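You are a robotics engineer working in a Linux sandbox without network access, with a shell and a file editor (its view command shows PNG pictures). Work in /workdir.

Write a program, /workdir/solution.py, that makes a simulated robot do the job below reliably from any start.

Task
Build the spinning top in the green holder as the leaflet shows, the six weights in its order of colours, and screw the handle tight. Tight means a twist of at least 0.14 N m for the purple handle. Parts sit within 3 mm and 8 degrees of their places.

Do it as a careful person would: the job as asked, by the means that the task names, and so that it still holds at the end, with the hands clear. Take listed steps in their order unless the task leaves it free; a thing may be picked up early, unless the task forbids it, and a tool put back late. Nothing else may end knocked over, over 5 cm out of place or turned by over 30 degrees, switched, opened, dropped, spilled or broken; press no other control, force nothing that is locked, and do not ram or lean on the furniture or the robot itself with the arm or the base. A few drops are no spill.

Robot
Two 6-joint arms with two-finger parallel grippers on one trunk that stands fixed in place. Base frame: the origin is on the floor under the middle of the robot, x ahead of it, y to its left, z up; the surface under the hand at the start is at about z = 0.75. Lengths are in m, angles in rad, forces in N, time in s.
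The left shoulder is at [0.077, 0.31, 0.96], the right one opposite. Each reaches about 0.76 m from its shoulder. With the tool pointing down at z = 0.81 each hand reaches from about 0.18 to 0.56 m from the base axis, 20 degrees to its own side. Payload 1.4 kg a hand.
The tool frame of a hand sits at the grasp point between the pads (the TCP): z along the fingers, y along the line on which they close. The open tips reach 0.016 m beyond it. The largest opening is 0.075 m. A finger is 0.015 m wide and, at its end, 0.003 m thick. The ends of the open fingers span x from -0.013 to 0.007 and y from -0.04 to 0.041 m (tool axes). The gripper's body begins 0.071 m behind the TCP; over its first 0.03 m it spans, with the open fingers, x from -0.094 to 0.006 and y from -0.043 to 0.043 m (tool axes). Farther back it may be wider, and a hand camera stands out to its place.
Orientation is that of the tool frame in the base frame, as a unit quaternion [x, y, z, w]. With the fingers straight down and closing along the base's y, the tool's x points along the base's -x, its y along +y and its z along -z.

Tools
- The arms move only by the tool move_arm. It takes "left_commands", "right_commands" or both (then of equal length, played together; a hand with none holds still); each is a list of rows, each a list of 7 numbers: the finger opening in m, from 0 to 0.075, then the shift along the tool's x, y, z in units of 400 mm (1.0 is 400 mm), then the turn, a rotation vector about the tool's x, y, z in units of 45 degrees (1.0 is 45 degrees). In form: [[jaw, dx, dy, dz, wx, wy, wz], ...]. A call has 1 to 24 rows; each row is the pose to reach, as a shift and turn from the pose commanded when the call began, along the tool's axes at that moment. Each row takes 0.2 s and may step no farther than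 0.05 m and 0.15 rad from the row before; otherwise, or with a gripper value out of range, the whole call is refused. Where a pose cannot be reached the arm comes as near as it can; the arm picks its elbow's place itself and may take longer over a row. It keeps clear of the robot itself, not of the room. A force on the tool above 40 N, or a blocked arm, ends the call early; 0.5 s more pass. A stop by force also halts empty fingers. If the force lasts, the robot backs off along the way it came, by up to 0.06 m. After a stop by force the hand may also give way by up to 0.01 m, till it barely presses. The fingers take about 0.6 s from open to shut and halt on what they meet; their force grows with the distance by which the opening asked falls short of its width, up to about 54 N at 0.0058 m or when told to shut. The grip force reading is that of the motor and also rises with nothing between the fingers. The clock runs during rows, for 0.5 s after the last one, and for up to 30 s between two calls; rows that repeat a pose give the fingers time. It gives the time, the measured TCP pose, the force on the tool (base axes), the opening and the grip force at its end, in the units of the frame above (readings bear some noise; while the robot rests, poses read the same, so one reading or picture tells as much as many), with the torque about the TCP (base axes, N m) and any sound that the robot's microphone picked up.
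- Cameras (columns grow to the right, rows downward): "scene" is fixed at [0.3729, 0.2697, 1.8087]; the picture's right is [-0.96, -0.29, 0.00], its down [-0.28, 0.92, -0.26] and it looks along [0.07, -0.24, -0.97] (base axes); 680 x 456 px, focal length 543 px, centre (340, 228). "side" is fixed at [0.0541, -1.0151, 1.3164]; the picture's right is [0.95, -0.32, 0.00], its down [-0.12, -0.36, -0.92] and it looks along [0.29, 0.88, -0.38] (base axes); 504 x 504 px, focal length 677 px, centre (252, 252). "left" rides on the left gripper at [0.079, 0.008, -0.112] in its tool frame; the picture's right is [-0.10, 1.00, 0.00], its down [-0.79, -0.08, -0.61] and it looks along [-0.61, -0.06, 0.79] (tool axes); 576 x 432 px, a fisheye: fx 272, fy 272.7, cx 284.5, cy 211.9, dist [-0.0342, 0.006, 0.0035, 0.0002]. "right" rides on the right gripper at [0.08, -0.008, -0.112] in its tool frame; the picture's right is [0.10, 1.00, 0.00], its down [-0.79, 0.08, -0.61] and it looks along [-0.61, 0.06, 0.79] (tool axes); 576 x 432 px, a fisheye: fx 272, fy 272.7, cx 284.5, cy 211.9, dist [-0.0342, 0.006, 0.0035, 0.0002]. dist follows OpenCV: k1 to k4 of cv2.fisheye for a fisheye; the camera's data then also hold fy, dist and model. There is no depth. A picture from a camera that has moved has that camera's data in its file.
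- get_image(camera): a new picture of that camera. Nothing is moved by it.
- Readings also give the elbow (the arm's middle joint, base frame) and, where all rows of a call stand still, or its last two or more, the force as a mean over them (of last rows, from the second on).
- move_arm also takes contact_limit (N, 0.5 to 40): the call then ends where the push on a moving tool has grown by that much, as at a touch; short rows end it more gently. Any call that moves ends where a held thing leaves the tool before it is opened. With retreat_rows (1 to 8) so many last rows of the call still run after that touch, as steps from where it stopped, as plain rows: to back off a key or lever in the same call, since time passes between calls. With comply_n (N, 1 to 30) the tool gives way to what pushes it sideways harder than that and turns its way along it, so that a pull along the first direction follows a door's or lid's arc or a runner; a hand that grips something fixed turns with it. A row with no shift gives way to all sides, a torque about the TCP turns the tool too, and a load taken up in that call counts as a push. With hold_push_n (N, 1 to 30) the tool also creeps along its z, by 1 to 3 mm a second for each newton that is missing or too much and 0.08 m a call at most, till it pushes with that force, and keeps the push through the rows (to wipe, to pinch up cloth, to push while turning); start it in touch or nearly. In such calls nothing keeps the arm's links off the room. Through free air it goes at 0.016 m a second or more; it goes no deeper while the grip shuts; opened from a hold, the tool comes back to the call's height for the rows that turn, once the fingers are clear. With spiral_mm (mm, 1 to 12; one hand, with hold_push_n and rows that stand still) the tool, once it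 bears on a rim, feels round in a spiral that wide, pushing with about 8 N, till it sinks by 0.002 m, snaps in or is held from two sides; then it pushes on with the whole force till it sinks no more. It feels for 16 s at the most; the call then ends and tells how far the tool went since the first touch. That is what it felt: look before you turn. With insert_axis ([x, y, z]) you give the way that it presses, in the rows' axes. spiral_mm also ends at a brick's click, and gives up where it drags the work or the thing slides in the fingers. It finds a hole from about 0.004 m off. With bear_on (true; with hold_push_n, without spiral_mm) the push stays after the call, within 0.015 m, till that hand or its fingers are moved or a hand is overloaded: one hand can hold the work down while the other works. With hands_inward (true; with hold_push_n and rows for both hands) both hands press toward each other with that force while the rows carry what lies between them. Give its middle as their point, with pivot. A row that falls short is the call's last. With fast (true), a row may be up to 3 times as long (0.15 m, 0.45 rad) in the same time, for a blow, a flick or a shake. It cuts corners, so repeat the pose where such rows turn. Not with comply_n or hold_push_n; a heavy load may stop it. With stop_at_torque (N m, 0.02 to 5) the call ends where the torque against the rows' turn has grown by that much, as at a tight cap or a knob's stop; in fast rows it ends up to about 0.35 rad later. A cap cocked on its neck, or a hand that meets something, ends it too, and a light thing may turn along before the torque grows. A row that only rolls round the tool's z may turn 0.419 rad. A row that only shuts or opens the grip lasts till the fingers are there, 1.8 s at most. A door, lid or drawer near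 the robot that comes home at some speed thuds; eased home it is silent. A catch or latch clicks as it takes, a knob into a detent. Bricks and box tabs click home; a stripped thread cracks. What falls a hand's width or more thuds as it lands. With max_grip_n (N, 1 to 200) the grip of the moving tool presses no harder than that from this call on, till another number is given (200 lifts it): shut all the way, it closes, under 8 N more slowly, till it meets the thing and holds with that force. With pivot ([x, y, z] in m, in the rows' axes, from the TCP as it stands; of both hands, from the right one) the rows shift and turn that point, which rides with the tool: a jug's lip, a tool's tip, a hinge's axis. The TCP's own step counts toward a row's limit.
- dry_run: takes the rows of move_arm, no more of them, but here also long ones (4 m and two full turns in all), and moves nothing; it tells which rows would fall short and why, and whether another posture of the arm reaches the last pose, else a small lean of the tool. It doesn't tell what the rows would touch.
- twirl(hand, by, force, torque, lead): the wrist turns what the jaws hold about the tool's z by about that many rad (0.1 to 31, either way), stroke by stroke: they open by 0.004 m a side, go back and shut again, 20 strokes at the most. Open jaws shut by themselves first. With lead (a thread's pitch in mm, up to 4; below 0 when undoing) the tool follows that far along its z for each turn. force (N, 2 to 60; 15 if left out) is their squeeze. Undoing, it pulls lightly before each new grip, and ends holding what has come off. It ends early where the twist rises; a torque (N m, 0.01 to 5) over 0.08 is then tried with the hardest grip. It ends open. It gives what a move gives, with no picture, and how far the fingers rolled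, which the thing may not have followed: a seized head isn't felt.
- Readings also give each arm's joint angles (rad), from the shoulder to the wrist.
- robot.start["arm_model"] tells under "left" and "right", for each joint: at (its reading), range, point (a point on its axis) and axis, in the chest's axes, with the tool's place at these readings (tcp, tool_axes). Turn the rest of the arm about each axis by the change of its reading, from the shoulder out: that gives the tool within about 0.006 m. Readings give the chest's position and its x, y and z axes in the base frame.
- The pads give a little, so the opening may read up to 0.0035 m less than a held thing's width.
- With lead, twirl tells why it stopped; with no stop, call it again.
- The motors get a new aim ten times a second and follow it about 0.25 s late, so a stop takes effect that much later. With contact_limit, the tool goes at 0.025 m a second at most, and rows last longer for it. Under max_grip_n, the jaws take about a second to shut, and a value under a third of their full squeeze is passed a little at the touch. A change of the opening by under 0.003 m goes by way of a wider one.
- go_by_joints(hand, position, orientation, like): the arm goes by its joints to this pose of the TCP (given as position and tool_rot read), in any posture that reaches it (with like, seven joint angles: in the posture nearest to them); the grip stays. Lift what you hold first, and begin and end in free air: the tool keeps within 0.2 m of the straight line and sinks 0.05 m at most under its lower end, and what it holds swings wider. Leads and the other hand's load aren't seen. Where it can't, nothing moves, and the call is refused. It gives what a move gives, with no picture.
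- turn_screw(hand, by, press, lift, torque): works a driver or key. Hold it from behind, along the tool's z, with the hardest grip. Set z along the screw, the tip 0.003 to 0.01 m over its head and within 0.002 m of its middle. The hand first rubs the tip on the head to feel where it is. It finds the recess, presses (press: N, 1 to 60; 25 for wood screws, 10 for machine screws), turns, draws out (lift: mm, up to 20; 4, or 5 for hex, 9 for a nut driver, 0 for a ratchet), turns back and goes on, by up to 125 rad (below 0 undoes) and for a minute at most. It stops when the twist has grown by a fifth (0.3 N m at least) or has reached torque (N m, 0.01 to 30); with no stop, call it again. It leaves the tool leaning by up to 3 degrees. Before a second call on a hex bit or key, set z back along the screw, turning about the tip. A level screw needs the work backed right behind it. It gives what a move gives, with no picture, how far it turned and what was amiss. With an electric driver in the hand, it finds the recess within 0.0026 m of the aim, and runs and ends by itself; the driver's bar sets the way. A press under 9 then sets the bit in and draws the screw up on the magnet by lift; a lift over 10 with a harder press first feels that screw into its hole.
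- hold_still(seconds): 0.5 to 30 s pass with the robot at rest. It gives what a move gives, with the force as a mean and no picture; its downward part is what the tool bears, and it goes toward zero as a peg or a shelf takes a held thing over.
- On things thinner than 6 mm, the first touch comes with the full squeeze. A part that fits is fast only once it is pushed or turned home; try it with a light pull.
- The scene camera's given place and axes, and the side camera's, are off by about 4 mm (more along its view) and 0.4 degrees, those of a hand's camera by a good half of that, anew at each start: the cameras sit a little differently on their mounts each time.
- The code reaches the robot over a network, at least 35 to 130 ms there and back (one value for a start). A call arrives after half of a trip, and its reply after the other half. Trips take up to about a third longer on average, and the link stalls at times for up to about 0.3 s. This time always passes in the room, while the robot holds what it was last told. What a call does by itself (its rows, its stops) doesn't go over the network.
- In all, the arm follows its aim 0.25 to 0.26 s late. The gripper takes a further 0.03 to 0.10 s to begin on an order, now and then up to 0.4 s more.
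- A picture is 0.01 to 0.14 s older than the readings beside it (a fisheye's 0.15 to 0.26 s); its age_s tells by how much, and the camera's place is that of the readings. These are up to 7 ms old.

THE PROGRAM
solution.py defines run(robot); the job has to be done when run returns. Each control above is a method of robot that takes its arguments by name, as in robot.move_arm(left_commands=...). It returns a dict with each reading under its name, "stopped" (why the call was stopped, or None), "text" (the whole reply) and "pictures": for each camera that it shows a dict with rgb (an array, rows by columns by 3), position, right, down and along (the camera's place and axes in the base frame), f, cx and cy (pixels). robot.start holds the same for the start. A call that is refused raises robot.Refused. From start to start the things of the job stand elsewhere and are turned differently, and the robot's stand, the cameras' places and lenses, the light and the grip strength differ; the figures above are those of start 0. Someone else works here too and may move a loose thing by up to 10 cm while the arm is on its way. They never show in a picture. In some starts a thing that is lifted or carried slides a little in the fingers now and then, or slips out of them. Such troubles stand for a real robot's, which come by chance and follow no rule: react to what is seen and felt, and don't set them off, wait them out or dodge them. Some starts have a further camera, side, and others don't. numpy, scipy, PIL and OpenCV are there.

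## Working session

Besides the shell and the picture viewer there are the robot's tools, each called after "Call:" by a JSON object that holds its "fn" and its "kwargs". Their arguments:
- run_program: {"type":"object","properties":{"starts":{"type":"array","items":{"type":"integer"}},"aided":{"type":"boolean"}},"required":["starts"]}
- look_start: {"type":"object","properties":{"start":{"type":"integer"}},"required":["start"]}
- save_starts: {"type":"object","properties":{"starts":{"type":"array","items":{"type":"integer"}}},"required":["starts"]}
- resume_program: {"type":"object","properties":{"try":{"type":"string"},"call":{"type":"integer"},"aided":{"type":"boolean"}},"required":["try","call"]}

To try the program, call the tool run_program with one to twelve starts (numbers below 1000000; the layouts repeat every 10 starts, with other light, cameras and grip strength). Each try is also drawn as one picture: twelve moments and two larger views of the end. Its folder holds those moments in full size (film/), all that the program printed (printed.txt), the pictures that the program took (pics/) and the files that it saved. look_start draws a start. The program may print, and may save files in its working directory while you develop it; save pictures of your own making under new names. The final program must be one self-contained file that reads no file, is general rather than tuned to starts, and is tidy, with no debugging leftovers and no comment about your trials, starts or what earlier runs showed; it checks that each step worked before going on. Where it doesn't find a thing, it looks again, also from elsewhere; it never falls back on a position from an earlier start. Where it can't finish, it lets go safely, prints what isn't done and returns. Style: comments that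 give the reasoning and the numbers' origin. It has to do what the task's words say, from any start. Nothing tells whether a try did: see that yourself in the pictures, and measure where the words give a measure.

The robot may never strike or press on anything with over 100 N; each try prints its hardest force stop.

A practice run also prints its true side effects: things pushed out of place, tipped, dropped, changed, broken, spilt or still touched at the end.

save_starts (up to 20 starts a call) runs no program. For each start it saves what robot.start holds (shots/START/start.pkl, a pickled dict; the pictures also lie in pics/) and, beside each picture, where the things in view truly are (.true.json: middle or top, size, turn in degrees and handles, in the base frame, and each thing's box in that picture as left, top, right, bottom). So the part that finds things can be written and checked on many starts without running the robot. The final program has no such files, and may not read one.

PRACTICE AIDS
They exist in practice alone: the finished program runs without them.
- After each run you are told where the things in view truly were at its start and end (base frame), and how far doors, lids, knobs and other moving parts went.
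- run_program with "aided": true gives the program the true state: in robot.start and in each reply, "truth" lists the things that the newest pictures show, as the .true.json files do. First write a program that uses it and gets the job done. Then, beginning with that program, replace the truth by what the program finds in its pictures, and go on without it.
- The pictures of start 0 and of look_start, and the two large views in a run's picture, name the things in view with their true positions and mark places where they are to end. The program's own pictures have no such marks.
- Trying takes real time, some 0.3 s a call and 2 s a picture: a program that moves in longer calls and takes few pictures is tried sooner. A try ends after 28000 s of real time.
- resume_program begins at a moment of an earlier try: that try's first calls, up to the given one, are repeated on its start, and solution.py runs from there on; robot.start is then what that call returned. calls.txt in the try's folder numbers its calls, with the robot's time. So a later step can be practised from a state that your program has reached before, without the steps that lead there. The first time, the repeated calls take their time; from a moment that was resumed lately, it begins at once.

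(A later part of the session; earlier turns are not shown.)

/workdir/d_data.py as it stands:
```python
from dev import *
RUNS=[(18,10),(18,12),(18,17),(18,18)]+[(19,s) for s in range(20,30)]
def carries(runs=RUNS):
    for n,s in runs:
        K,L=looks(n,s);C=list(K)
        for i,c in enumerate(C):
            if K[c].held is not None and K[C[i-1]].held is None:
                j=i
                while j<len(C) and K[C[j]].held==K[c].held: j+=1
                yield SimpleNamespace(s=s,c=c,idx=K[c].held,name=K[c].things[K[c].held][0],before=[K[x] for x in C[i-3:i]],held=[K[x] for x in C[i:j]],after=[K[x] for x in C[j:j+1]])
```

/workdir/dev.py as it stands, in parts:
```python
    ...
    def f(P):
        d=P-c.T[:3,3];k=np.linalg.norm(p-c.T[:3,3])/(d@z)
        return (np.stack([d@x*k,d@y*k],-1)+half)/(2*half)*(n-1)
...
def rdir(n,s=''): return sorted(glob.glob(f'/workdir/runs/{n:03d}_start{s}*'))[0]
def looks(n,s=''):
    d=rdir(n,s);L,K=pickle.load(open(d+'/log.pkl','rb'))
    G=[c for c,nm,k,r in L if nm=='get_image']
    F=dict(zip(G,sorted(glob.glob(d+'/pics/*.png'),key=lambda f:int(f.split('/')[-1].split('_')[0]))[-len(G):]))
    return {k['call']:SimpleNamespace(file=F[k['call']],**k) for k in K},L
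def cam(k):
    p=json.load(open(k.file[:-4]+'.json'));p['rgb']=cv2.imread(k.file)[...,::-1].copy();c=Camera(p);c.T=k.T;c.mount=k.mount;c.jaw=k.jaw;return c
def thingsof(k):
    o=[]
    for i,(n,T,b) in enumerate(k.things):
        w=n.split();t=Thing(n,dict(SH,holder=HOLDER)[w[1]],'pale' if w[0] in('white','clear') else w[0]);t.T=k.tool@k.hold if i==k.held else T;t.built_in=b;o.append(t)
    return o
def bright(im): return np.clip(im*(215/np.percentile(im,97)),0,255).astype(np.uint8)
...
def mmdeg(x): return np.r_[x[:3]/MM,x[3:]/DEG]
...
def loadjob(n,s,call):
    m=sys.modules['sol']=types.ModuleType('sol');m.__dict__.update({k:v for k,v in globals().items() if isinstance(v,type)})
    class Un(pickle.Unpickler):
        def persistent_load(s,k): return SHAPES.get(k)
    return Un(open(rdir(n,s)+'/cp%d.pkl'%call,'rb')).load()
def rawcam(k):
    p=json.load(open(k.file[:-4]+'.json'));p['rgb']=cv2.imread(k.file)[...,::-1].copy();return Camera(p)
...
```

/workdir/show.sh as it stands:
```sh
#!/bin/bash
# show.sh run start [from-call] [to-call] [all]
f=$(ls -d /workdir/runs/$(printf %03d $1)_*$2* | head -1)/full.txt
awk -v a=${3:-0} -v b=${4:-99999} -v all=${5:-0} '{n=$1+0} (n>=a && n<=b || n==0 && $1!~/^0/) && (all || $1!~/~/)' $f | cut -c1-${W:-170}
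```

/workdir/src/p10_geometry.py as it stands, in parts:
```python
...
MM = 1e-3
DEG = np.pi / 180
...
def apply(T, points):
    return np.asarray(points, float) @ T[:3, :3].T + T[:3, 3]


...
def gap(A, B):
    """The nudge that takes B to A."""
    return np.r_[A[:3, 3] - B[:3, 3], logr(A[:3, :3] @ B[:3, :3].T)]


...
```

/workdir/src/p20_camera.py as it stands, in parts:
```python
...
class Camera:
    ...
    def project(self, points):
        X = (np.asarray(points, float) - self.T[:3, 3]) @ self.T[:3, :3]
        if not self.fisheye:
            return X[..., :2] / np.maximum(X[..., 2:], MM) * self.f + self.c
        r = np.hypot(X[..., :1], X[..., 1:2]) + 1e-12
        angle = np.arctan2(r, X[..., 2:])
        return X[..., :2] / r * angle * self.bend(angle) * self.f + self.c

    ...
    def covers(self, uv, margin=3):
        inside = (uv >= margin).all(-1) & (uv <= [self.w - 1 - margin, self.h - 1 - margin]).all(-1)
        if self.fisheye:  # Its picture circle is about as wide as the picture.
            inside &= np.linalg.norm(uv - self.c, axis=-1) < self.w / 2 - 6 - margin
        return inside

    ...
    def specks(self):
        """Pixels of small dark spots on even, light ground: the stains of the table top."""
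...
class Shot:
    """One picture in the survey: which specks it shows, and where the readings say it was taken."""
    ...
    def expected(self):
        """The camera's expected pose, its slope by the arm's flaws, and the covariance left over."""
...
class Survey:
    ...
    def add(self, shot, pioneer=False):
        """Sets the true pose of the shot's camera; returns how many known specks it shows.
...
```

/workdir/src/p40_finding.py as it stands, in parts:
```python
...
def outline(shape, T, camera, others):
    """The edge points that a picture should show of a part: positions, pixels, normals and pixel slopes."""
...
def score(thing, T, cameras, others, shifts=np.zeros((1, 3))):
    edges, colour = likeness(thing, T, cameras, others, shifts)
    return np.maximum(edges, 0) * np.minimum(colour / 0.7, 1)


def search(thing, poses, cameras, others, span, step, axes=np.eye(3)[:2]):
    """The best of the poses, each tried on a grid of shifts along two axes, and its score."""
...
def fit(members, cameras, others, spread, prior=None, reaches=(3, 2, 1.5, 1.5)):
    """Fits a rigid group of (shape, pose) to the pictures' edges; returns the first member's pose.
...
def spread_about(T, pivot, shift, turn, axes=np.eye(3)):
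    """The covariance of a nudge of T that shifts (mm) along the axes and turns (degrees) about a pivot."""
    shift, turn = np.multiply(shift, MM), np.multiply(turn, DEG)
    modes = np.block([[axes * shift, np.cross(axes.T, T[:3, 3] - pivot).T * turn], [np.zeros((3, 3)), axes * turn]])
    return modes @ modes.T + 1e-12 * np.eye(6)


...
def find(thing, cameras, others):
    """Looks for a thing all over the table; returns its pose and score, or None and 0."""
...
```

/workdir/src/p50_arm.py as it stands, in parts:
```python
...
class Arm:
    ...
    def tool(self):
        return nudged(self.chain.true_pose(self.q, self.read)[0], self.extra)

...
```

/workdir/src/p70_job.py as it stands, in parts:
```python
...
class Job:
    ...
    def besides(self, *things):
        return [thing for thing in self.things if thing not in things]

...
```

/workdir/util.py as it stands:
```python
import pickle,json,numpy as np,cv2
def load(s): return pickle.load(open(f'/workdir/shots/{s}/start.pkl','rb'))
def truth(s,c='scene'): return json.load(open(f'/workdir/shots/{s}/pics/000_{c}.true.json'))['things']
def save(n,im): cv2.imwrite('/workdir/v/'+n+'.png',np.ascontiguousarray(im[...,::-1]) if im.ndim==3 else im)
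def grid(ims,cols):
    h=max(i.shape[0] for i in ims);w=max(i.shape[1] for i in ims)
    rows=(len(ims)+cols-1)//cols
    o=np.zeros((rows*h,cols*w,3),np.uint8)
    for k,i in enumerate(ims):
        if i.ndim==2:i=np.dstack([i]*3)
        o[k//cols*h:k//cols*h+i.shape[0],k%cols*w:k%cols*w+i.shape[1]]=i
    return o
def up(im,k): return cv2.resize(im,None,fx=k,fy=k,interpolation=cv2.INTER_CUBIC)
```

```bash
cd /workdir && W=130 ./show.sh 19 start20 256 268 1 | grep -v " top "; python - <<'E'
import pickle
for s,r in ((20,range(260,266)),(27,range(295,301))):
  L,K=pickle.load(open(f'/workdir/runs/019_start{s}/log.pkl','rb'))
  for c,n,k,x in L:
    if c in r and n!='get_image': print(c,n,x['right_position'],x['right_joint angles'],x['right_force'])
E
W=130 ./show.sh 19 start24 425 465 1 | grep -v " top "
```

```text
258~   look right 18 [0.3 -0.6 -0.3] [0.1 -0.1 -0.2] [0.4 -0.1 -0.8]
258~  in hand 0.53 [-0.1 -1.2 -0.1 0.0 -0.0 -0.0] err(-3.2 1.9 0.3)z788 t0.1/0 18
258~   route 0 0.03 [0.04, 0] lack 0.0
261~   look right 15 [0.2 -0.1 -0.2] [0.1 0.1 0.0] [4.1 2.0 0.7]
261   in hand 0.53 [-6.3 0.2 15.3 -0.8 -36.2 -0.4] err(0.7 5.2 -12.7)z889 t35.8/1 15
262   ! move_arm ['right hand out of reach, approached as far as the arm can: row 5 (row 5: joint 4 at its end (1 is at the should
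262 TROUBLE the arm fell short of a pose
263   ! hold_still ['stopped (right hand): the force on the tool passed its limit at 107 N (the readings are from after the stop);
263 TROUBLE stopped (right hand): the force on the tool passed its limit at 107 N (the readings are from after the stop); the comm
265~   route 0 0.03 [0.04, 0] lack 0.0
268~   look right 18 [-0.2 0.4 -0.2] [0.1 0.0 -0.0] [-5.9 -2.3 -1.5]
268   in hand 0.59 [-8.9 -1.0 12.6 0.4 -12.2 0.6] err(3.2 4.0 -30.8)z806 t16.0/37 18
    raise Trouble(f"the {thing.name} is not where it was")
sol.Trouble: the red weight is not where it was

260 hold_still [0.4223, 0.0419, 0.9147] [0.742, 0.634, 0.0, 1.274, 0.759, 1.522, -0.016] [4.1, 2.0, 0.7]
262 move_arm [0.439, 0.0592, 0.9236] [0.745, 1.127, 0.0, 0.307, 1.407, 1.525, -0.019] [-5.0, -2.6, 3.1]
263 hold_still [0.4486, 0.0691, 0.9214] [0.747, 1.194, 0.0, 0.187, 1.41, 1.532, 0.016] [-8.5, -7.9, -3.0]
264 hold_still [0.4385, 0.0598, 0.9259] [0.745, 1.178, 0.0, 0.194, 1.466, 1.522, -0.007] [-1.9, -0.6, -4.1]
265 move_arm [0.4258, 0.0483, 0.9588] [0.745, 1.141, 0.0, 0.12, 1.576, 1.52, -0.016] [-3.2, -3.4, -5.7]
296 move_arm [0.4165, 0.091, 0.9324] [0.819, 1.089, 0.0, 0.351, 1.356, 1.539, 0.028] [-3.5, -5.0, 10.2]
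297 hold_still [0.425, 0.1012, 0.9264] [0.819, 1.131, 0.0, 0.302, 1.325, 1.536, 0.033] [-2.7, -3.1, -1.6]
298 move_arm [0.423, 0.1, 0.9231] [0.82, 1.093, 0.0, 0.391, 1.283, 1.538, 0.035] [-4.4, -5.4, -1.7]
299 hold_still [0.4197, 0.0962, 0.9191] [0.82, 1.093, 0.0, 0.403, 1.297, 1.538, 0.033] [-20.4, -21.5, -11.0]
300 move_arm [0.4176, 0.0949, 0.9111] [0.82, 1.098, 0.0, 0.422, 1.293, 1.534, 0.033] [6.1, 7.3, -1.0]
426~   look right 12 [-0.2 0.6 0.3] [0.1 0.1 0.2] [-1.5 0.0 1.7]
426~  on table 0.49 [0.1 0.4] 12
426~   settle [0.1 0.3 -0.4] [-0.0 -0.1 -0.2]
430~   look right 20 [-0.2 0.4 -0.2] [0.0 0.0 0.2] [0.0 0.6 -2.7]
430~  in hand 0.60 [-0.1 -0.5 -0.2 -0.0 0.0 0.1] err(-2.9 0.8 -0.1)z806 t0.5/0 20
430~   route 0.18 0 [0, 0] lack 0.0
433~   look right 9 [0.5 -0.2 0.5] [0.2 0.0 -0.2] [-2.3 -2.9 -0.8]
433~  in hand 0.64 [0.1 0.1 -0.0 -0.0 0.0 0.1] err(-2.2 0.7 0.1)z964 t0.6/1 9
436~   look right 12 [0.4 -0.3 0.3] [0.2 -0.0 -0.0] [-1.7 -0.3 -0.1]
436~  in hand 0.62 [0.1 -0.0 0.0 0.0 -0.0 0.0] err(-2.2 0.7 0.6)z944 t1.0/1 12
436~   settle [-0.4 -0.1 -2.9] [-0.0 0.0 0.5]
437~   settle [-0.1 -0.7 -0.8] [-0.0 0.0 0.5]
438~   settle [0.1 0.2 0.8] [-0.0 0.0 0.5]
439~   lower lag 1.2 [0.1 0.4 1.9]
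440~   lower lag 0.6 [-0.3 -0.7 6.3]
442~   look right 15 [0.7 -0.5 0.9] [0.1 -0.1 -0.1] [0.9 -0.5 3.4]
442~  in hand 0.62 [0.0 -0.1 -0.0 0.1 -0.0 -0.0] err(-2.4 0.5 0.4)z934 t0.7/1 15
442~  in at [0.5 0.2 8.9] [0.9 -0.5 3.4]
448~   look right 11 [-1.0 1.2 -0.2] [0.1 0.0 0.3] [1.6 1.7 0.2]
448~SEATED purple handle 0.62 [-1.1 1.5 1.2 -0.5 0.2 0.9] err(-1.5 1.0 0.1)z934 t1.3/0
448~CHECKPOINT screw t=595 cpu=81
448~   route 0.07 0.03 [0, 0] lack 0.0
452~   look right 18 [0.5 -0.7 0.7] [-0.0 0.2 -0.2] [-4.4 -3.1 -1.4]
453   ! move_arm ['stopped in row 7 (right hand): the force on the tool passed its limit at 44 N (the readings are from after the 
453 TROUBLE stopped in row 7 (right hand): the force on the tool passed its limit at 44 N (the readings are from after the stop); 
455~   route 0 0 [0, 0] lack 0.0
458~   look right 20 [0.3 -0.4 0.7] [-0.0 0.1 -0.1] [-1.6 -0.2 -0.2]
459   ! move_arm ['heard: thud']
461~   look right 24 [0.6 -0.6 0.6] [-0.1 0.2 -0.2] [-2.3 -1.7 -0.5]
461 TROUBLE the handle is not on the rod
462~   route 0 0 [0, 0] lack 0.0
465~   look right 21 [0.6 -0.5 -0.0] [0.2 0.1 -0.0] [0.5 0.8 -0.4]
465~   route 0 0 [0, 0] lack 0.0
    raise Trouble(f"the {thing.name} is nowhere to be seen")
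sol.Trouble: the purple handle is nowhere to be seen
```

```bash
cd /workdir && W=150 ./show.sh 19 start22 440 680 | grep -v "in hand" | head -30; echo; W=150 ./show.sh 19 start23 | grep -v "BLOCK" | head -24; echo;  W=150 ./show.sh 19 start21 | head
```

```text
448   BLOCKED yellow weight [-2.2 -2.6 10.1] tilt 1.2 [1.6 1.0 9.3]
492  plan clear cover right cost 7.8 lean 50 twist -0
554 NOT SEATED purple handle 0.66 [0.1 2.9 1.1 -0.7 0.0 -0.2] err(2.6 -1.6 1.6)z934 t0.9/0
554 TROUBLE the purple handle is not seen in its place
593 NOT SEATED purple handle 0.63 [-2.9 4.3 2.7 -1.5 -1.1 -0.2] err(0.2 -1.2 3.8)z934 t1.4/0
593 TROUBLE the purple handle is not seen in its place
626 NOT SEATED purple handle 0.57 [-3.7 4.8 0.5 -1.1 -0.4 -0.0] err(2.0 -1.9 2.2)z934 t1.6/0
626 TROUBLE the purple handle is not seen in its place
663 NOT SEATED purple handle 0.25 [4.8 -3.1 4.8 -12.0 -21.8 0.1] none
663 TROUBLE the purple handle is not seen in its place
671 NOT SEATED purple handle 0.28 [1.4 4.1 0.1 -0.2 1.7 0.1] err(8.5 -4.8 -1.8)z934 t4.5/0
675   on table 0.03 [0.1 -0.2] 19
675 TROUBLE the purple handle is not where it was
675 solution.py", line 1420, in check_loose
    raise Trouble(f"the {thing.name} is not where it was")
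sol.Trouble: the purple handle is not where it was

675 calls 675 t 853.1 cpu 109 tight False

42 leaflet 9 {('blue', 'yellow', 'red', 'blue', 'yellow', 'red')}
81   on table 0.03 [-2.3 -3.8] 10
81 TROUBLE the white ring is not where it was
89 NOT SEATED white ring 0.06 [-2.8 -4.6 43.7 -0.4 0.3 0.6] none
227   in hand 0.55 [1.4 -0.9 -0.0 0.2 4.2 -0.2] err(-0.2 -3.4 0.5)z878 t3.6/1 10
301   in hand 0.50 [4.0 -0.2 -9.8 0.1 24.5 -0.4] err(-1.2 -2.8 4.6)z873 t25.0/1 16
304   in hand 0.64 [-2.4 0.3 7.3 0.0 -20.6 -0.1] err(-0.3 -1.7 0.9)z885 t4.2/1 21
317   in hand 0.30 [0.1 -0.3 0.1 0.0 0.0 0.0] err(-0.0 -2.9 1.0)z870 t1.5/2 15
346   in hand 0.35 [1.3 -0.3 -1.6 -0.1 5.6 0.0] err(-0.3 -3.5 1.2)z870 t6.7/1 18
364   in hand 0.52 [-4.8 0.1 3.4 0.3 -17.6 0.1] err(2.9 -1.9 -1.8)z789 t17.6/0 25
375   in hand 0.00 [2.3 -0.9 19.7 0.0 0.0 0.0] err(0.4 -3.7 -21.7)z872 t1.5/17 12
375 TROUBLE the blue weight is not in the fingers as it was
379   in hand 0.46 [-19.9 1.8 13.0 -0.3 -30.7 -0.3] err(9.6 -15.2 -34.8)z924 t30.1/18 12
380   ! move_arm ['left hand out of reach, approached as far as the arm can: row 2 (row 2: joint 4 at its end (1 is at the shoulder); short by 0.003 m
380 TROUBLE the arm fell short of a pose
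391 TROUBLE the blue weight could not be fitted as it was held
399   on table 0.29 [-0.8 1.2] 6
402   on table 0.19 [-2.5 2.7] 6
402 TROUBLE the blue weight is not where it was
411 NOT SEATED blue weight 0.00 [-0.6 -1.3 0.0 0.0 0.0 0.0] none
450 found blue weight 0.46 err(-0.1 -5.4 -4.2)z765 t0.0/43
456   on table 0.29 [-2.0 2.8] 7
459   on table 0.22 [-0.7 0.2] 5
459 TROUBLE the blue weight is not where it was

42 leaflet 8 {('blue', 'yellow', 'red', 'blue', 'yellow', 'red')}
57    route 0.18 0.18 [0.04, 0.12] lack 0.5
81   on table 0.09 [4.0 -3.1] 21
81 TROUBLE the white ring is not where it was
92   on table 0.32 [1.1 -0.6] 12
100   in hand 0.33 [18.4 0.5 12.3 -0.4 28.9 -0.2] err(-3.1 3.0 -21.7)z947 t28.8/1 10
105   in hand 0.29 [11.9 2.6 -1.9 -0.4 11.0 0.5] err(-0.2 9.2 -29.5)z942 t11.8/28 0
118   in hand 0.20 [-8.6 -0.6 -2.1 -0.1 -0.0 -0.0] err(6.9 11.9 -20.6)z888 t1.4/41 0
118   BLOCKED white ring [3.4 1.4 20.4] tilt 0.6 [0.4 0.7 2.8]
123   in hand 0.19 [26.3 -1.9 6.6 1.7 0.2 0.4] err(7.9 8.8 -47.0)z952 t0.7/41 0
```

```bash
cd /workdir && cat > d1.py <<'E'
from dev import *
K,L=looks(19,23)
ims=[bright(cam(K[c]).rgb) for c in (385,391,456,459) if c in K]
save('a',grid(ims,2))
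print([(t['name'],t['centre'],t['tilt']) for t in K[459].truth])
E
python d1.py
```

```text
[('orange cone', [0.425, 0.071, 0.834], 1), ('white ring', [0.425, 0.071, 0.847], 1), ('green rotor', [0.426, 0.072, 0.865], 1), ('red weight', [0.454, 0.044, 0.87], 1), ('yellow weight', [0.579, -0.152, 0.761], 0), ('blue weight', [0.298, -0.01, 0.765], 43), ('red weight', [0.661, -0.156, 0.761], 0), ('yellow weight', [0.464, 0.083, 0.869], 1), ('blue weight', [0.435, 0.11, 0.87], 1), ('clear cover', [0.603, 0.123, 0.758], 0), ('purple handle', [0.315, 0.204, 0.778], 0), ('brown cone', [0.715, -0.007, 0.772], 71)]
```

View /workdir/v/a.png

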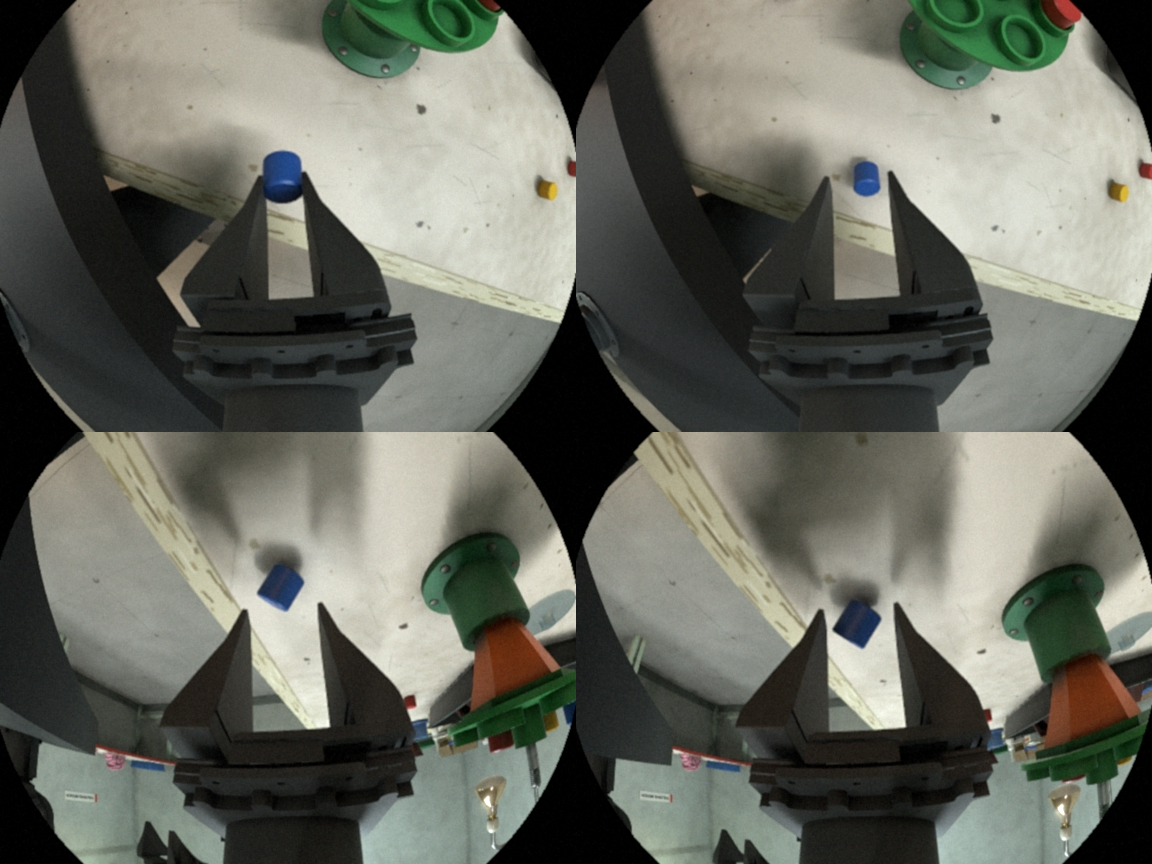

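```bash
cd /workdir && cat > d1.py <<'E'
from dev import *
K,L=looks(19,25)
print([c for c in K if c>220])
ims=[bright(cam(K[c]).rgb) for c in (231,234)]
job=loadjob(19,25,228);cl=job.clutter[0]
h=(cl.away==0).sum(2)*8
for c,im in zip((231,234),ims):
    cm=cam(K[c]);iy,ix=np.nonzero(h);P=cl.corner+np.c_[ix*8,iy*8,h[iy,ix]-8]*MM
    for u in cm.project(P):cv2.circle(im,(int(u[0]),int(u[1])),1,(255,0,255),-1)
save('a',grid(ims,2))
for c in (231,234):print([(t['name'],t['centre'],t['tilt']) for t in K[c].truth if 'red' in t['name']])
E
python d1.py
```

```text
[224, 228, 234]Traceback (most recent call last):
  File "/workdir/d1.py", line 4, in <module>
    ims=[bright(cam(K[c]).rgb) for c in (231,234)]
                    ~^^^
KeyError: 231
```

View /workdir/v/a.png

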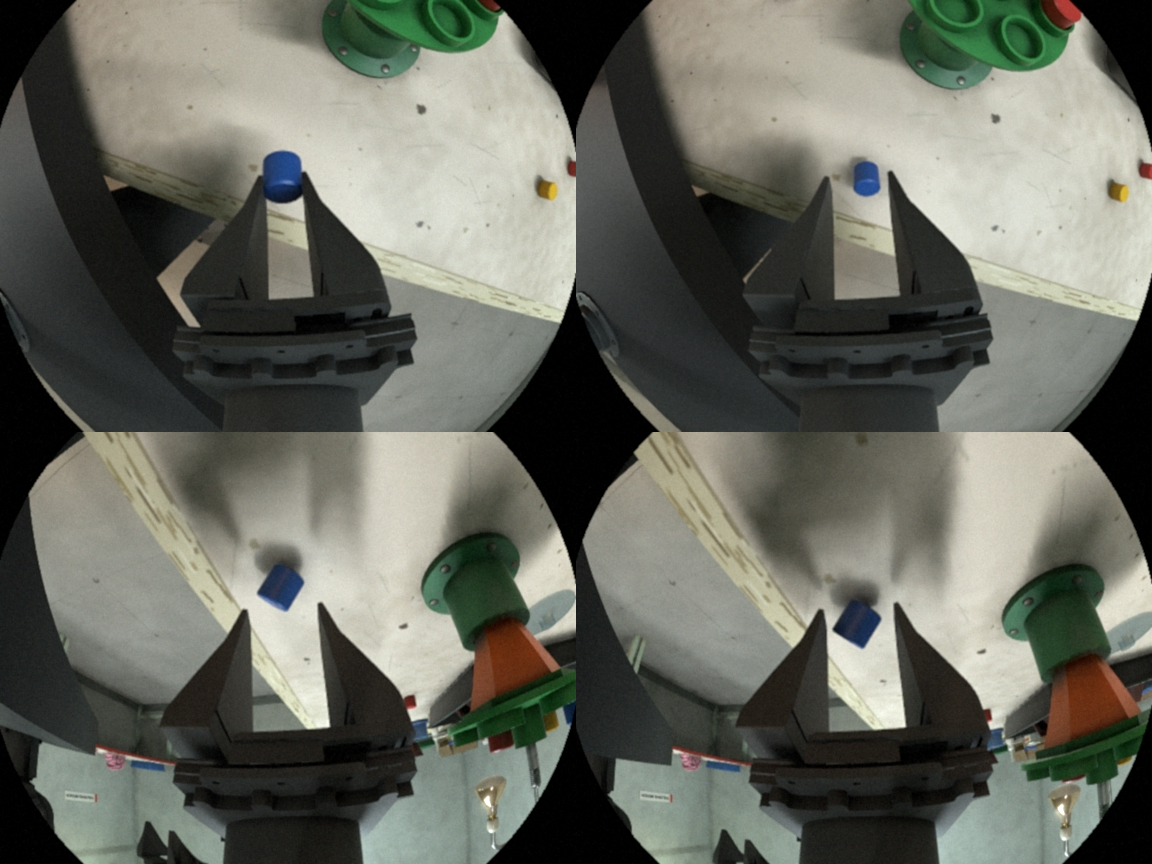

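```bash
cd /workdir && W=130 ./show.sh 19 start25 228 236 1 | tail -8; cat > d1.py <<'E'
from dev import *
K,L=looks(19,25)
im=bright(cam(K[234]).rgb)
job=loadjob(19,25,228);cl=job.clutter[0]
h=(cl.away==0).sum(2)*8
cm=cam(K[234]);iy,ix=np.nonzero(h);P=cl.corner+np.c_[ix*8,iy*8,h[iy,ix]-8]*MM
for u in cm.project(P):cv2.circle(im,(int(u[0]),int(u[1])),0,(255,0,255),-1)
save('a',im)
for c in (40,228,234):
  if c in K:print([(t['name'],t['centre'],t['tilt']) for t in K[c].truth if 'red' in t['name']])
t=job.weights[2];print(t.centre)
T,q=find(t,[cm],job.besides(t));print(T,q)
E
python d1.py && echo ok
```

```text
229~   route 0 0 [0, 0] lack 0.0
234~   look right 0 [0.1 -0.1 0.1] [0.0 -0.1 -0.1] [11.2 3.6 -0.9]
234~  on table 0.42 [12.6 2.6] 0
234 TROUBLE the red weight is not where it was
236 TROUBLE no hand can take the red weight to its place
    raise Trouble(f"no hand can take the {thing.name} to its place")
sol.Trouble: no hand can take the red weight to its place

[('red weight', [0.502, -0.158, 0.761], 0), ('red weight', [0.683, -0.079, 0.761], 0)]
[('red weight', [0.502, -0.158, 0.761], 0), ('red weight', [0.683, -0.079, 0.761], 0)]
[('red weight', [0.502, -0.158, 0.761], 0), ('red weight', [0.683, -0.079, 0.761], 0)]
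[ 0.6861 -0.0759  0.761 ]
[[ 1.      0.     -0.      0.7028]
 [-0.      1.      0.     -0.0718]
 [ 0.     -0.      1.      0.75  ]
 [ 0.      0.      0.      1.    ]] 0.7224055222341527
ok
```

View /workdir/v/a.png

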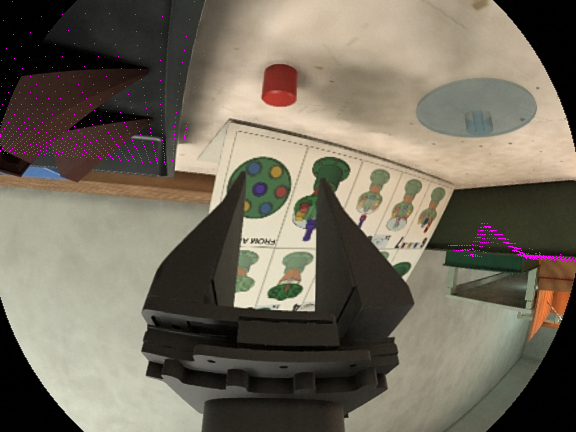

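```bash
cd /workdir && cat > d1.py <<'E'
from d_data import *
ims=[]
for n,s in RUNS:
    K,L=looks(n,s)
    cps=sorted(int(f.split('cp')[-1][:-4]) for f in glob.glob(rdir(n,s)+'/cp*.pkl'))
    for c,k in K.items():
        if c<=cps[0] or k.known>=4 or (s==21): continue
        job=loadjob(n,s,max(x for x in cps if x<c));arm=job.arms[k.side=='right'];cm=rawcam(k)
        sh=Shot(cm,arm.chain,k.q,cm.T@inv(arm.mount));sh.play=1.5*DEG
        T0=cm.T=sh.expected()[0];uv=cm.specks();vis=cm.project(job.survey.places);nv=cm.covers(vis).sum()
        im=bright(cm.rgb)
        for u in uv:cv2.circle(im,(int(u[0]),int(u[1])),5,(255,0,0),1)
        for u in vis:cv2.circle(im,(int(u[0]),int(u[1])),1,(0,0,255),-1)
        ims.append(im[:216])
        kn=job.survey.add(sh)
        print(s,c,k.side,'held',k.held,'q',np.round(k.q,2),'spots',len(uv),'map',nv,'known',k.known,kn,np.round(np.linalg.lstsq(sh.expected()[1][:,:6]*np.array([1,1,1,.2,.2,.2])[:,None],gap(cm.T,T0)*[1,1,1,.2,.2,.2],rcond=.05)[0]/DEG,1))
save('a',grid(ims[-8:],2))
E
python d1.py && echo ok
```

```text
12 79 left held 2 q [ 0.49  0.51  1.38  0.52  1.14 -0.44] spots 6 map 67 known 0 0 [0. 0. 0. 0. 0. 0.]
12 82 left held 2 q [ 0.49  0.52  1.47  0.4   1.14 -0.42] spots 7 map 69 known 0 0 [0. 0. 0. 0. 0. 0.]
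12 92 left held None q [ 0.49  0.51  1.41  0.47  1.14 -0.42] spots 5 map 64 known 0 0 [0. 0. 0. 0. 0. 0.]
12 229 right held None q [ 0.22  0.31  2.03  0.44  1.59 -0.03] spots 30 map 125 known 0 22 [ 0.1 -0.2  3.3  0.2 -0.  -0.1]
18 92 left held None q [0.68 0.   2.04 0.19 1.86 0.21] spots 6 map 48 known 0 0 [0. 0. 0. 0. 0. 0.]
18 105 left held None q [-0.18 -0.1   2.65  0.22  1.76  0.35] spots 25 map 35 known 0 13 [ 0.5 -0.9 -0.  -0.3  0.5  0.2]
18 285 left held None q [ 0.2   1.23  0.56  0.52  1.27 -0.38] spots 5 map 16 known 0 0 [0. 0. 0. 0. 0. 0.]
18 288 left held None q [ 0.2   1.36  0.49  0.47  1.26 -0.38] spots 9 map 18 known 0 0 [0. 0. 0. 0. 0. 0.]
18 291 left held None q [ 0.2   1.37  0.54  0.4   1.25 -0.39] spots 8 map 17 known 0 0 [0. 0. 0. 0. 0. 0.]
18 300 left held None q [ 0.25  1.26  0.5   0.49  1.54 -0.09] spots 2 map 7 known 0 0 [0. 0. 0. 0. 0. 0.]
18 303 left held None q [ 0.26  1.33  0.56  0.39  1.54 -0.09] spots 13 map 8 known 0 0 [0. 0. 0. 0. 0. 0.]
18 306 left held None q [ 0.26  1.31  0.69  0.27  1.55 -0.08] spots 14 map 9 known 0 0 [0. 0. 0. 0. 0. 0.]
18 311 left held 6 q [ 0.26  1.24  0.72  0.32  1.54 -0.08] spots 11 map 9 known 0 0 [0. 0. 0. 0. 0. 0.]
22 97 left held None q [ 0.49  0.5   1.42  0.45  1.13 -0.42] spots 7 map 50 known 0 0 [0. 0. 0. 0. 0. 0.]
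25 234 right held None q [0.34 1.31 0.5  0.57 1.57 0.  ] spots 17 map 22 known 0 0 [0. 0. 0. 0. 0. 0.]
26 74 left held None q [0.49 0.13 1.87 0.35 1.71 0.15] spots 3 map 42 known 0 0 [0. 0. 0. 0. 0. 0.]
26 388 right held None q [0.42 1.2  0.96 0.14 1.55 0.04] spots 5 map 29 known 0 4 [-0.1  0.1 -0.1  0.  -0.   0. ]
28 96 left held None q [ 0.67 -0.    2.04  0.18  1.85  0.2 ] spots 8 map 50 known 0 0 [0. 0. 0. 0. 0. 0.]
28 588 left held None q [ 0.25  1.14  0.74  0.39  1.54 -0.09] spots 3 map 9 known 0 0 [0. 0. 0. 0. 0. 0.]
28 593 left held None q [ 0.25  1.2   0.8   0.27  1.54 -0.09] spots 13 map 10 known 0 0 [0. 0. 0. 0. 0. 0.]
29 74 left held None q [0.68 0.2  1.81 0.24 1.86 0.33] spots 5 map 32 known 0 0 [0. 0. 0. 0. 0. 0.]
ok
```

View /workdir/v/a.png

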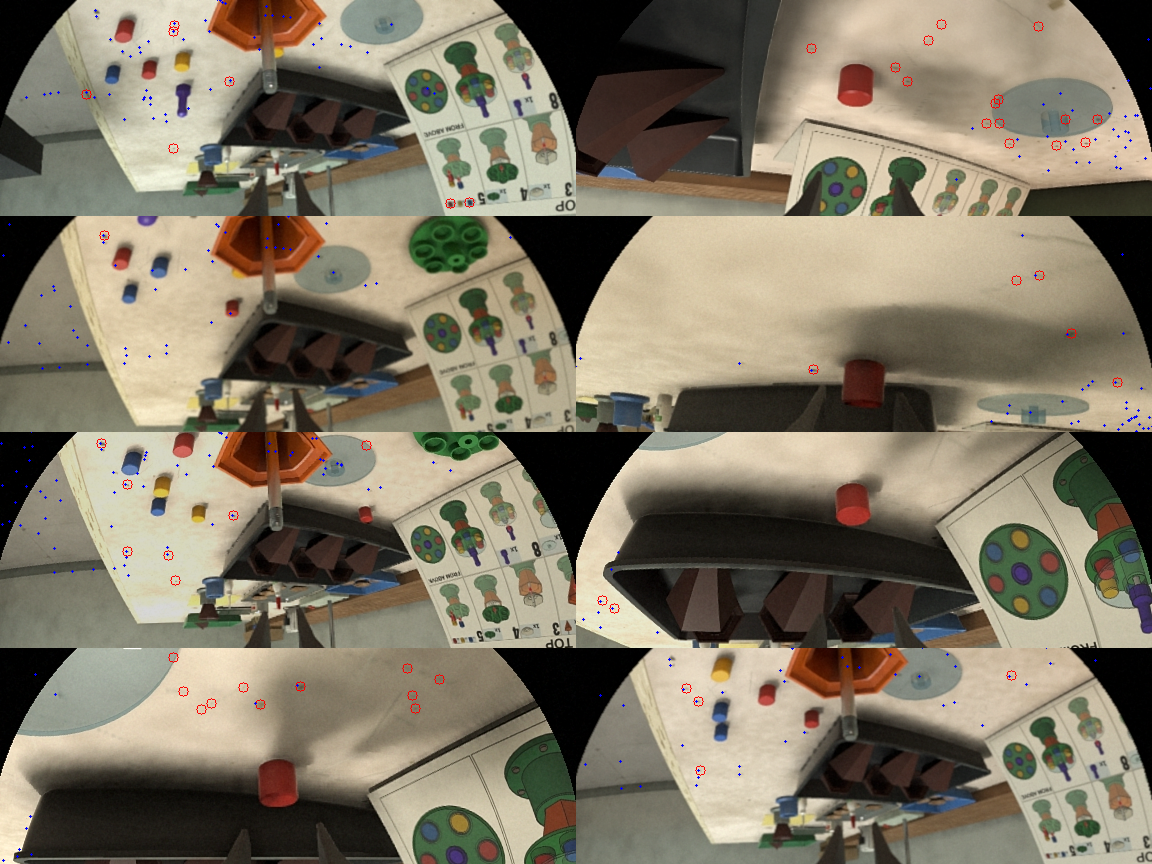

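```bash
cd /workdir && cat > d1.py <<'E'
from d_data import *
for s,c in ((25,234),(28,588),(28,593),(18,300),(18,285)):
    n=19 if s>19 else 18
    K,L=looks(n,s);k=K[c];cm=cam(k);th=thingsof(k)
    for cc,nm,kw,x in L:
        if c-6<cc<=c and nm!='get_image': print('  ',cc,nm,x[k.side+'_position'],x[k.side+'_joint angles'],x[k.side+'_force'])
    for t in th:
        if t.T is not None and np.linalg.norm(t.centre-k.tool[:3,3])<.17 and len(outline(t.shape,t.T,cm,[])[0])>30:
            T,q=search(t,[t.T],[cm],[],24*MM,MM)
            T=fit([(t.shape,T)],[cm],[],spread_about(T,t.centre,15,3),reaches=(4,4,3,2,1.5,1.5))
            print(s,c,t.name,'%.2f'%score(t,T,[cm],[])[0],np.round(mmdeg(gap(T,t.T)),1))
E
python d1.py
```

```text
   229 move_arm [0.2871, -0.4581, 0.9979] [-0.611, 0.01, 0.0, 1.728, 1.213, 1.567, -0.003] [-0.3, 0.6, -0.2]
   230 move_arm [0.6829, -0.082, 0.8245] [0.337, 1.307, 0.0, 0.501, 0.576, 1.574, 0.0] [-1.9, -0.4, 0.2]
   231 hold_still [0.6846, -0.0813, 0.8274] [0.337, 1.306, 0.0, 0.499, 0.571, 1.574, 0.0] [11.8, 4.7, -1.9]
   233 hold_still [0.684, -0.0817, 0.8255] [0.337, 1.306, 0.0, 0.504, 0.571, 1.574, 0.0] [11.2, 3.6, -0.9]
25 234 red weight 0.71 [14.8  3.4  1.4  0.2 -0.6 -0. ]
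   584 move_arm [0.7047, 0.132, 0.8632] [0.253, 1.136, 0.0, 0.749, 0.387, 1.541, -0.087] [-11.4, 3.3, -0.3]
   585 hold_still [0.7053, 0.1319, 0.8651] [0.253, 1.136, 0.0, 0.745, 0.387, 1.541, -0.087] [-9.9, 2.4, -0.5]
   587 hold_still [0.7054, 0.1319, 0.8651] [0.253, 1.136, 0.0, 0.745, 0.387, 1.541, -0.087] [-10.3, 1.9, -1.2]
28 588 red weight 0.73 [ 4.3  0.3 -1.8 -0.4 -0.1 -0. ]
   589 move_arm [0.7071, 0.133, 0.8162] [0.251, 1.204, 0.0, 0.803, 0.271, 1.541, -0.087] [-12.2, 2.9, 1.0]
   590 hold_still [0.7078, 0.1331, 0.8172] [0.251, 1.204, 0.0, 0.801, 0.271, 1.541, -0.087] [-5.6, 0.5, 0.5]
   592 hold_still [0.7078, 0.1332, 0.8172] [0.251, 1.204, 0.0, 0.801, 0.271, 1.541, -0.087] [-4.7, 0.3, -0.1]
28 593 red weight 0.63 [ 1.5 -0.2 -1.2  0.1  1.2 -0. ]
   295 hold_still [0.7149, 0.1328, 0.783] [0.195, 1.414, 0.0, 0.497, 0.422, 1.251, -0.384] [12.3, -2.4, -1.9]
   296 move_arm [0.717, 0.1323, 0.7873] [0.195, 1.412, 0.0, 0.49, 0.422, 1.25, -0.386] [-7.6, 1.6, 1.9]
   297 move_arm [0.6984, 0.1362, 0.8653] [0.195, 1.168, 0.0, 0.661, 0.504, 1.251, -0.386] [9.2, -2.3, 0.7]
   298 move_arm [0.7191, 0.1294, 0.8624] [0.251, 1.265, 0.0, 0.506, 0.49, 1.538, -0.094] [-10.1, 3.3, 0.0]
   299 hold_still [0.72, 0.1291, 0.8646] [0.251, 1.265, 0.0, 0.501, 0.49, 1.538, -0.094] [-10.0, 2.3, -0.3]
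18 300 red weight 0.73 [ 0.3 -3.5  0.1 -0.2  0.5 -0. ]
   280 hold_still [0.2851, 0.455, 0.9956] [-0.604, 0.0, 0.0, 1.747, 1.206, 1.567, -0.007] [0.3, 0.2, -0.3]
   282 move_arm [0.2851, 0.455, 0.9957] [-0.604, 0.0, 0.0, 1.747, 1.206, 1.567, -0.007] [0.8, -0.3, -0.3]
   283 move_arm [0.7078, 0.1321, 0.8619] [0.202, 1.23, 0.0, 0.562, 0.522, 1.271, -0.377] [-8.4, 1.3, -1.2]
   284 hold_still [0.7088, 0.1318, 0.8641] [0.202, 1.23, 0.0, 0.557, 0.522, 1.271, -0.377] [-8.9, 1.7, -0.4]
18 285 red weight 0.74 [ 9.7 -3.5 -0.4  0.4  0.5 -0. ]
```

```bash
cd /workdir && cat > d1.py <<'E'
from d_data import *
for n,s in RUNS:
    K,L=looks(n,s);cps=sorted(int(f.split('cp')[-1][:-4]) for f in glob.glob(rdir(n,s)+'/cp*.pkl'))
    job=loadjob(n,s,cps[0]);tr=[x for c,nm,kw,x in L if c==cps[0]][0]['truth']
    A=[];B=[]
    for t in job.things[1:]:
        p=apply(t.T,t.shape.middle);c=[x['centre'] for x in tr if x['name']==t.name]
        if c and min(np.linalg.norm(p-x) for x in c)<.03:A.append(complex(*p[:2]));B.append(complex(*min(c,key=lambda x:np.linalg.norm(p-x))[:2]))
    A=np.array(A);B=np.array(B);k=np.vdot(B-B.mean(),A-A.mean())/np.vdot(B-B.mean(),B-B.mean());r=(A-A.mean()-k*(B-B.mean()))/MM
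    j2=loadjob(n,s,cps[-1]);i=np.abs(r).argmax()
    print(s,'scale %.3f rot %.1f'%(abs(k),np.angle(k)/DEG),'shift',np.round((A.mean()-B.mean())/MM,1),'worst',np.round(r[i],1),B[i],'flaw',np.round(j2.arms[1].chain.flaw[:10]/DEG,1),np.round(j2.arms[1].chain.flaw[10:13]/MM))
E
python d1.py
```

```text
10 scale 1.002 rot -0.1 shift (1.3+0.4j) worst (0.8+0.4j) (0.622+0.147j) flaw [ 0.3 -0.1  0.   3.1  1.7  0.5  0.   0.   0.4  0.2] [16.  3. -6.]
12 scale 1.001 rot 0.1 shift (3.9+5.6j) worst (0.8-0.2j) (0.63+0.156j) flaw [-0.8  0.  -0.1 -3.9 -2.1  0.5  0.  -0.   0.4  0.7] [-13.   6.  -1.]
17 scale 1.001 rot 0.1 shift (-0.6+0.2j) worst (0.8-0.2j) (0.62+0.109j) flaw [ 0.2  1.  -0.7  4.4 -0.2 -0.3  0.   0.1  0.4 -0. ] [18. -1. -6.]
18 scale 1.004 rot 0.2 shift (-4-1.8j) worst (-0.6-0.3j) (0.453-0.036j) flaw [-0.3  0.  -0.3 -3.2 -0.9  2.   0.1  0.   0.3  0.5] [-18.  -5.  -3.]
20 scale 1.003 rot -0.2 shift (-1.1+2.1j) worst (0.6+0.5j) (0.622+0.147j) flaw [ 0.4 -0.   0.4  2.7  1.8  1.1  0.   0.   0.5  0.6] [11.  5. -4.]
21 scale 1.001 rot -0.1 shift (-0.1+4.9j) worst (-0.8+0.6j) (0.467+0.073j) flaw [-0.2 -0.3  0.1  3.7 -1.4 -0.3  0.   0.   0.3  0.3] [16.  3. -6.]
22 scale 1.002 rot 0.0 shift (4.8-2.2j) worst (0.9-0.2j) (0.63+0.156j) flaw [-0.7  0.1 -0.  -4.  -2.   0.9  0.  -0.   0.4  1.2] [-13.  -3.   0.]
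23 scale 1.003 rot -0.2 shift (-0.3-1.6j) worst (0.8-0.4j) (0.233+0.101j) flaw [-1.2 -0.4  0.1  3.3 -2.5 -5.3  0.   0.   0.4  0.6] [13.  1. -9.]
24 scale 1.001 rot -0.3 shift (-2.3+0.7j) worst (0.9+0.2j) (0.624+0.175j) flaw [ 0.2 -0.1 -0.   0.5  1.6 -5.1  0.   0.   0.3  0.7] [-1.  7. -6.]
25 scale 1.005 rot -0.1 shift (2+3.9j) worst (0.5-0.2j) (0.562+0.244j) flaw [-0.2  1.  -0.8 -5.8 -1.4  0.1  0.  -0.   0.2 -0.1] [-25.  -0.   2.]
26 scale 1.002 rot 0.2 shift (2.5+2.2j) worst (-0.2+0.5j) (0.525-0.127j) flaw [ 0.1  0.1  0.2 -3.2  0.6 -2.3  0.   0.   0.3  0.9] [-9.  5. -0.]
27 scale 1.004 rot -0.1 shift (-1.5-0.4j) worst (0.6-0.2j) (0.62+0.109j) flaw [ 0.1  0.5  0.   4.3 -0.2 -0.5  0.   0.1  0.4  0.9] [18. -0. -6.]
28 scale 1.003 rot 0.3 shift (-1.7+1.4j) worst (-0.5-0.3j) (0.453-0.036j) flaw [-0.2 -0.1  0.1 -3.2 -0.7  1.6  0.  -0.   0.3  0.6] [-12.  -2.  -2.]
29 scale 1.002 rot 0.4 shift (-0.8-0.6j) worst (-0.1+0.8j) (0.359-0.129j) flaw [ 0.4  0.5 -0.1  0.7  0.2 -1.7  0.1 -0.   0.2  0.3] [ 5. -2. -3.]
```

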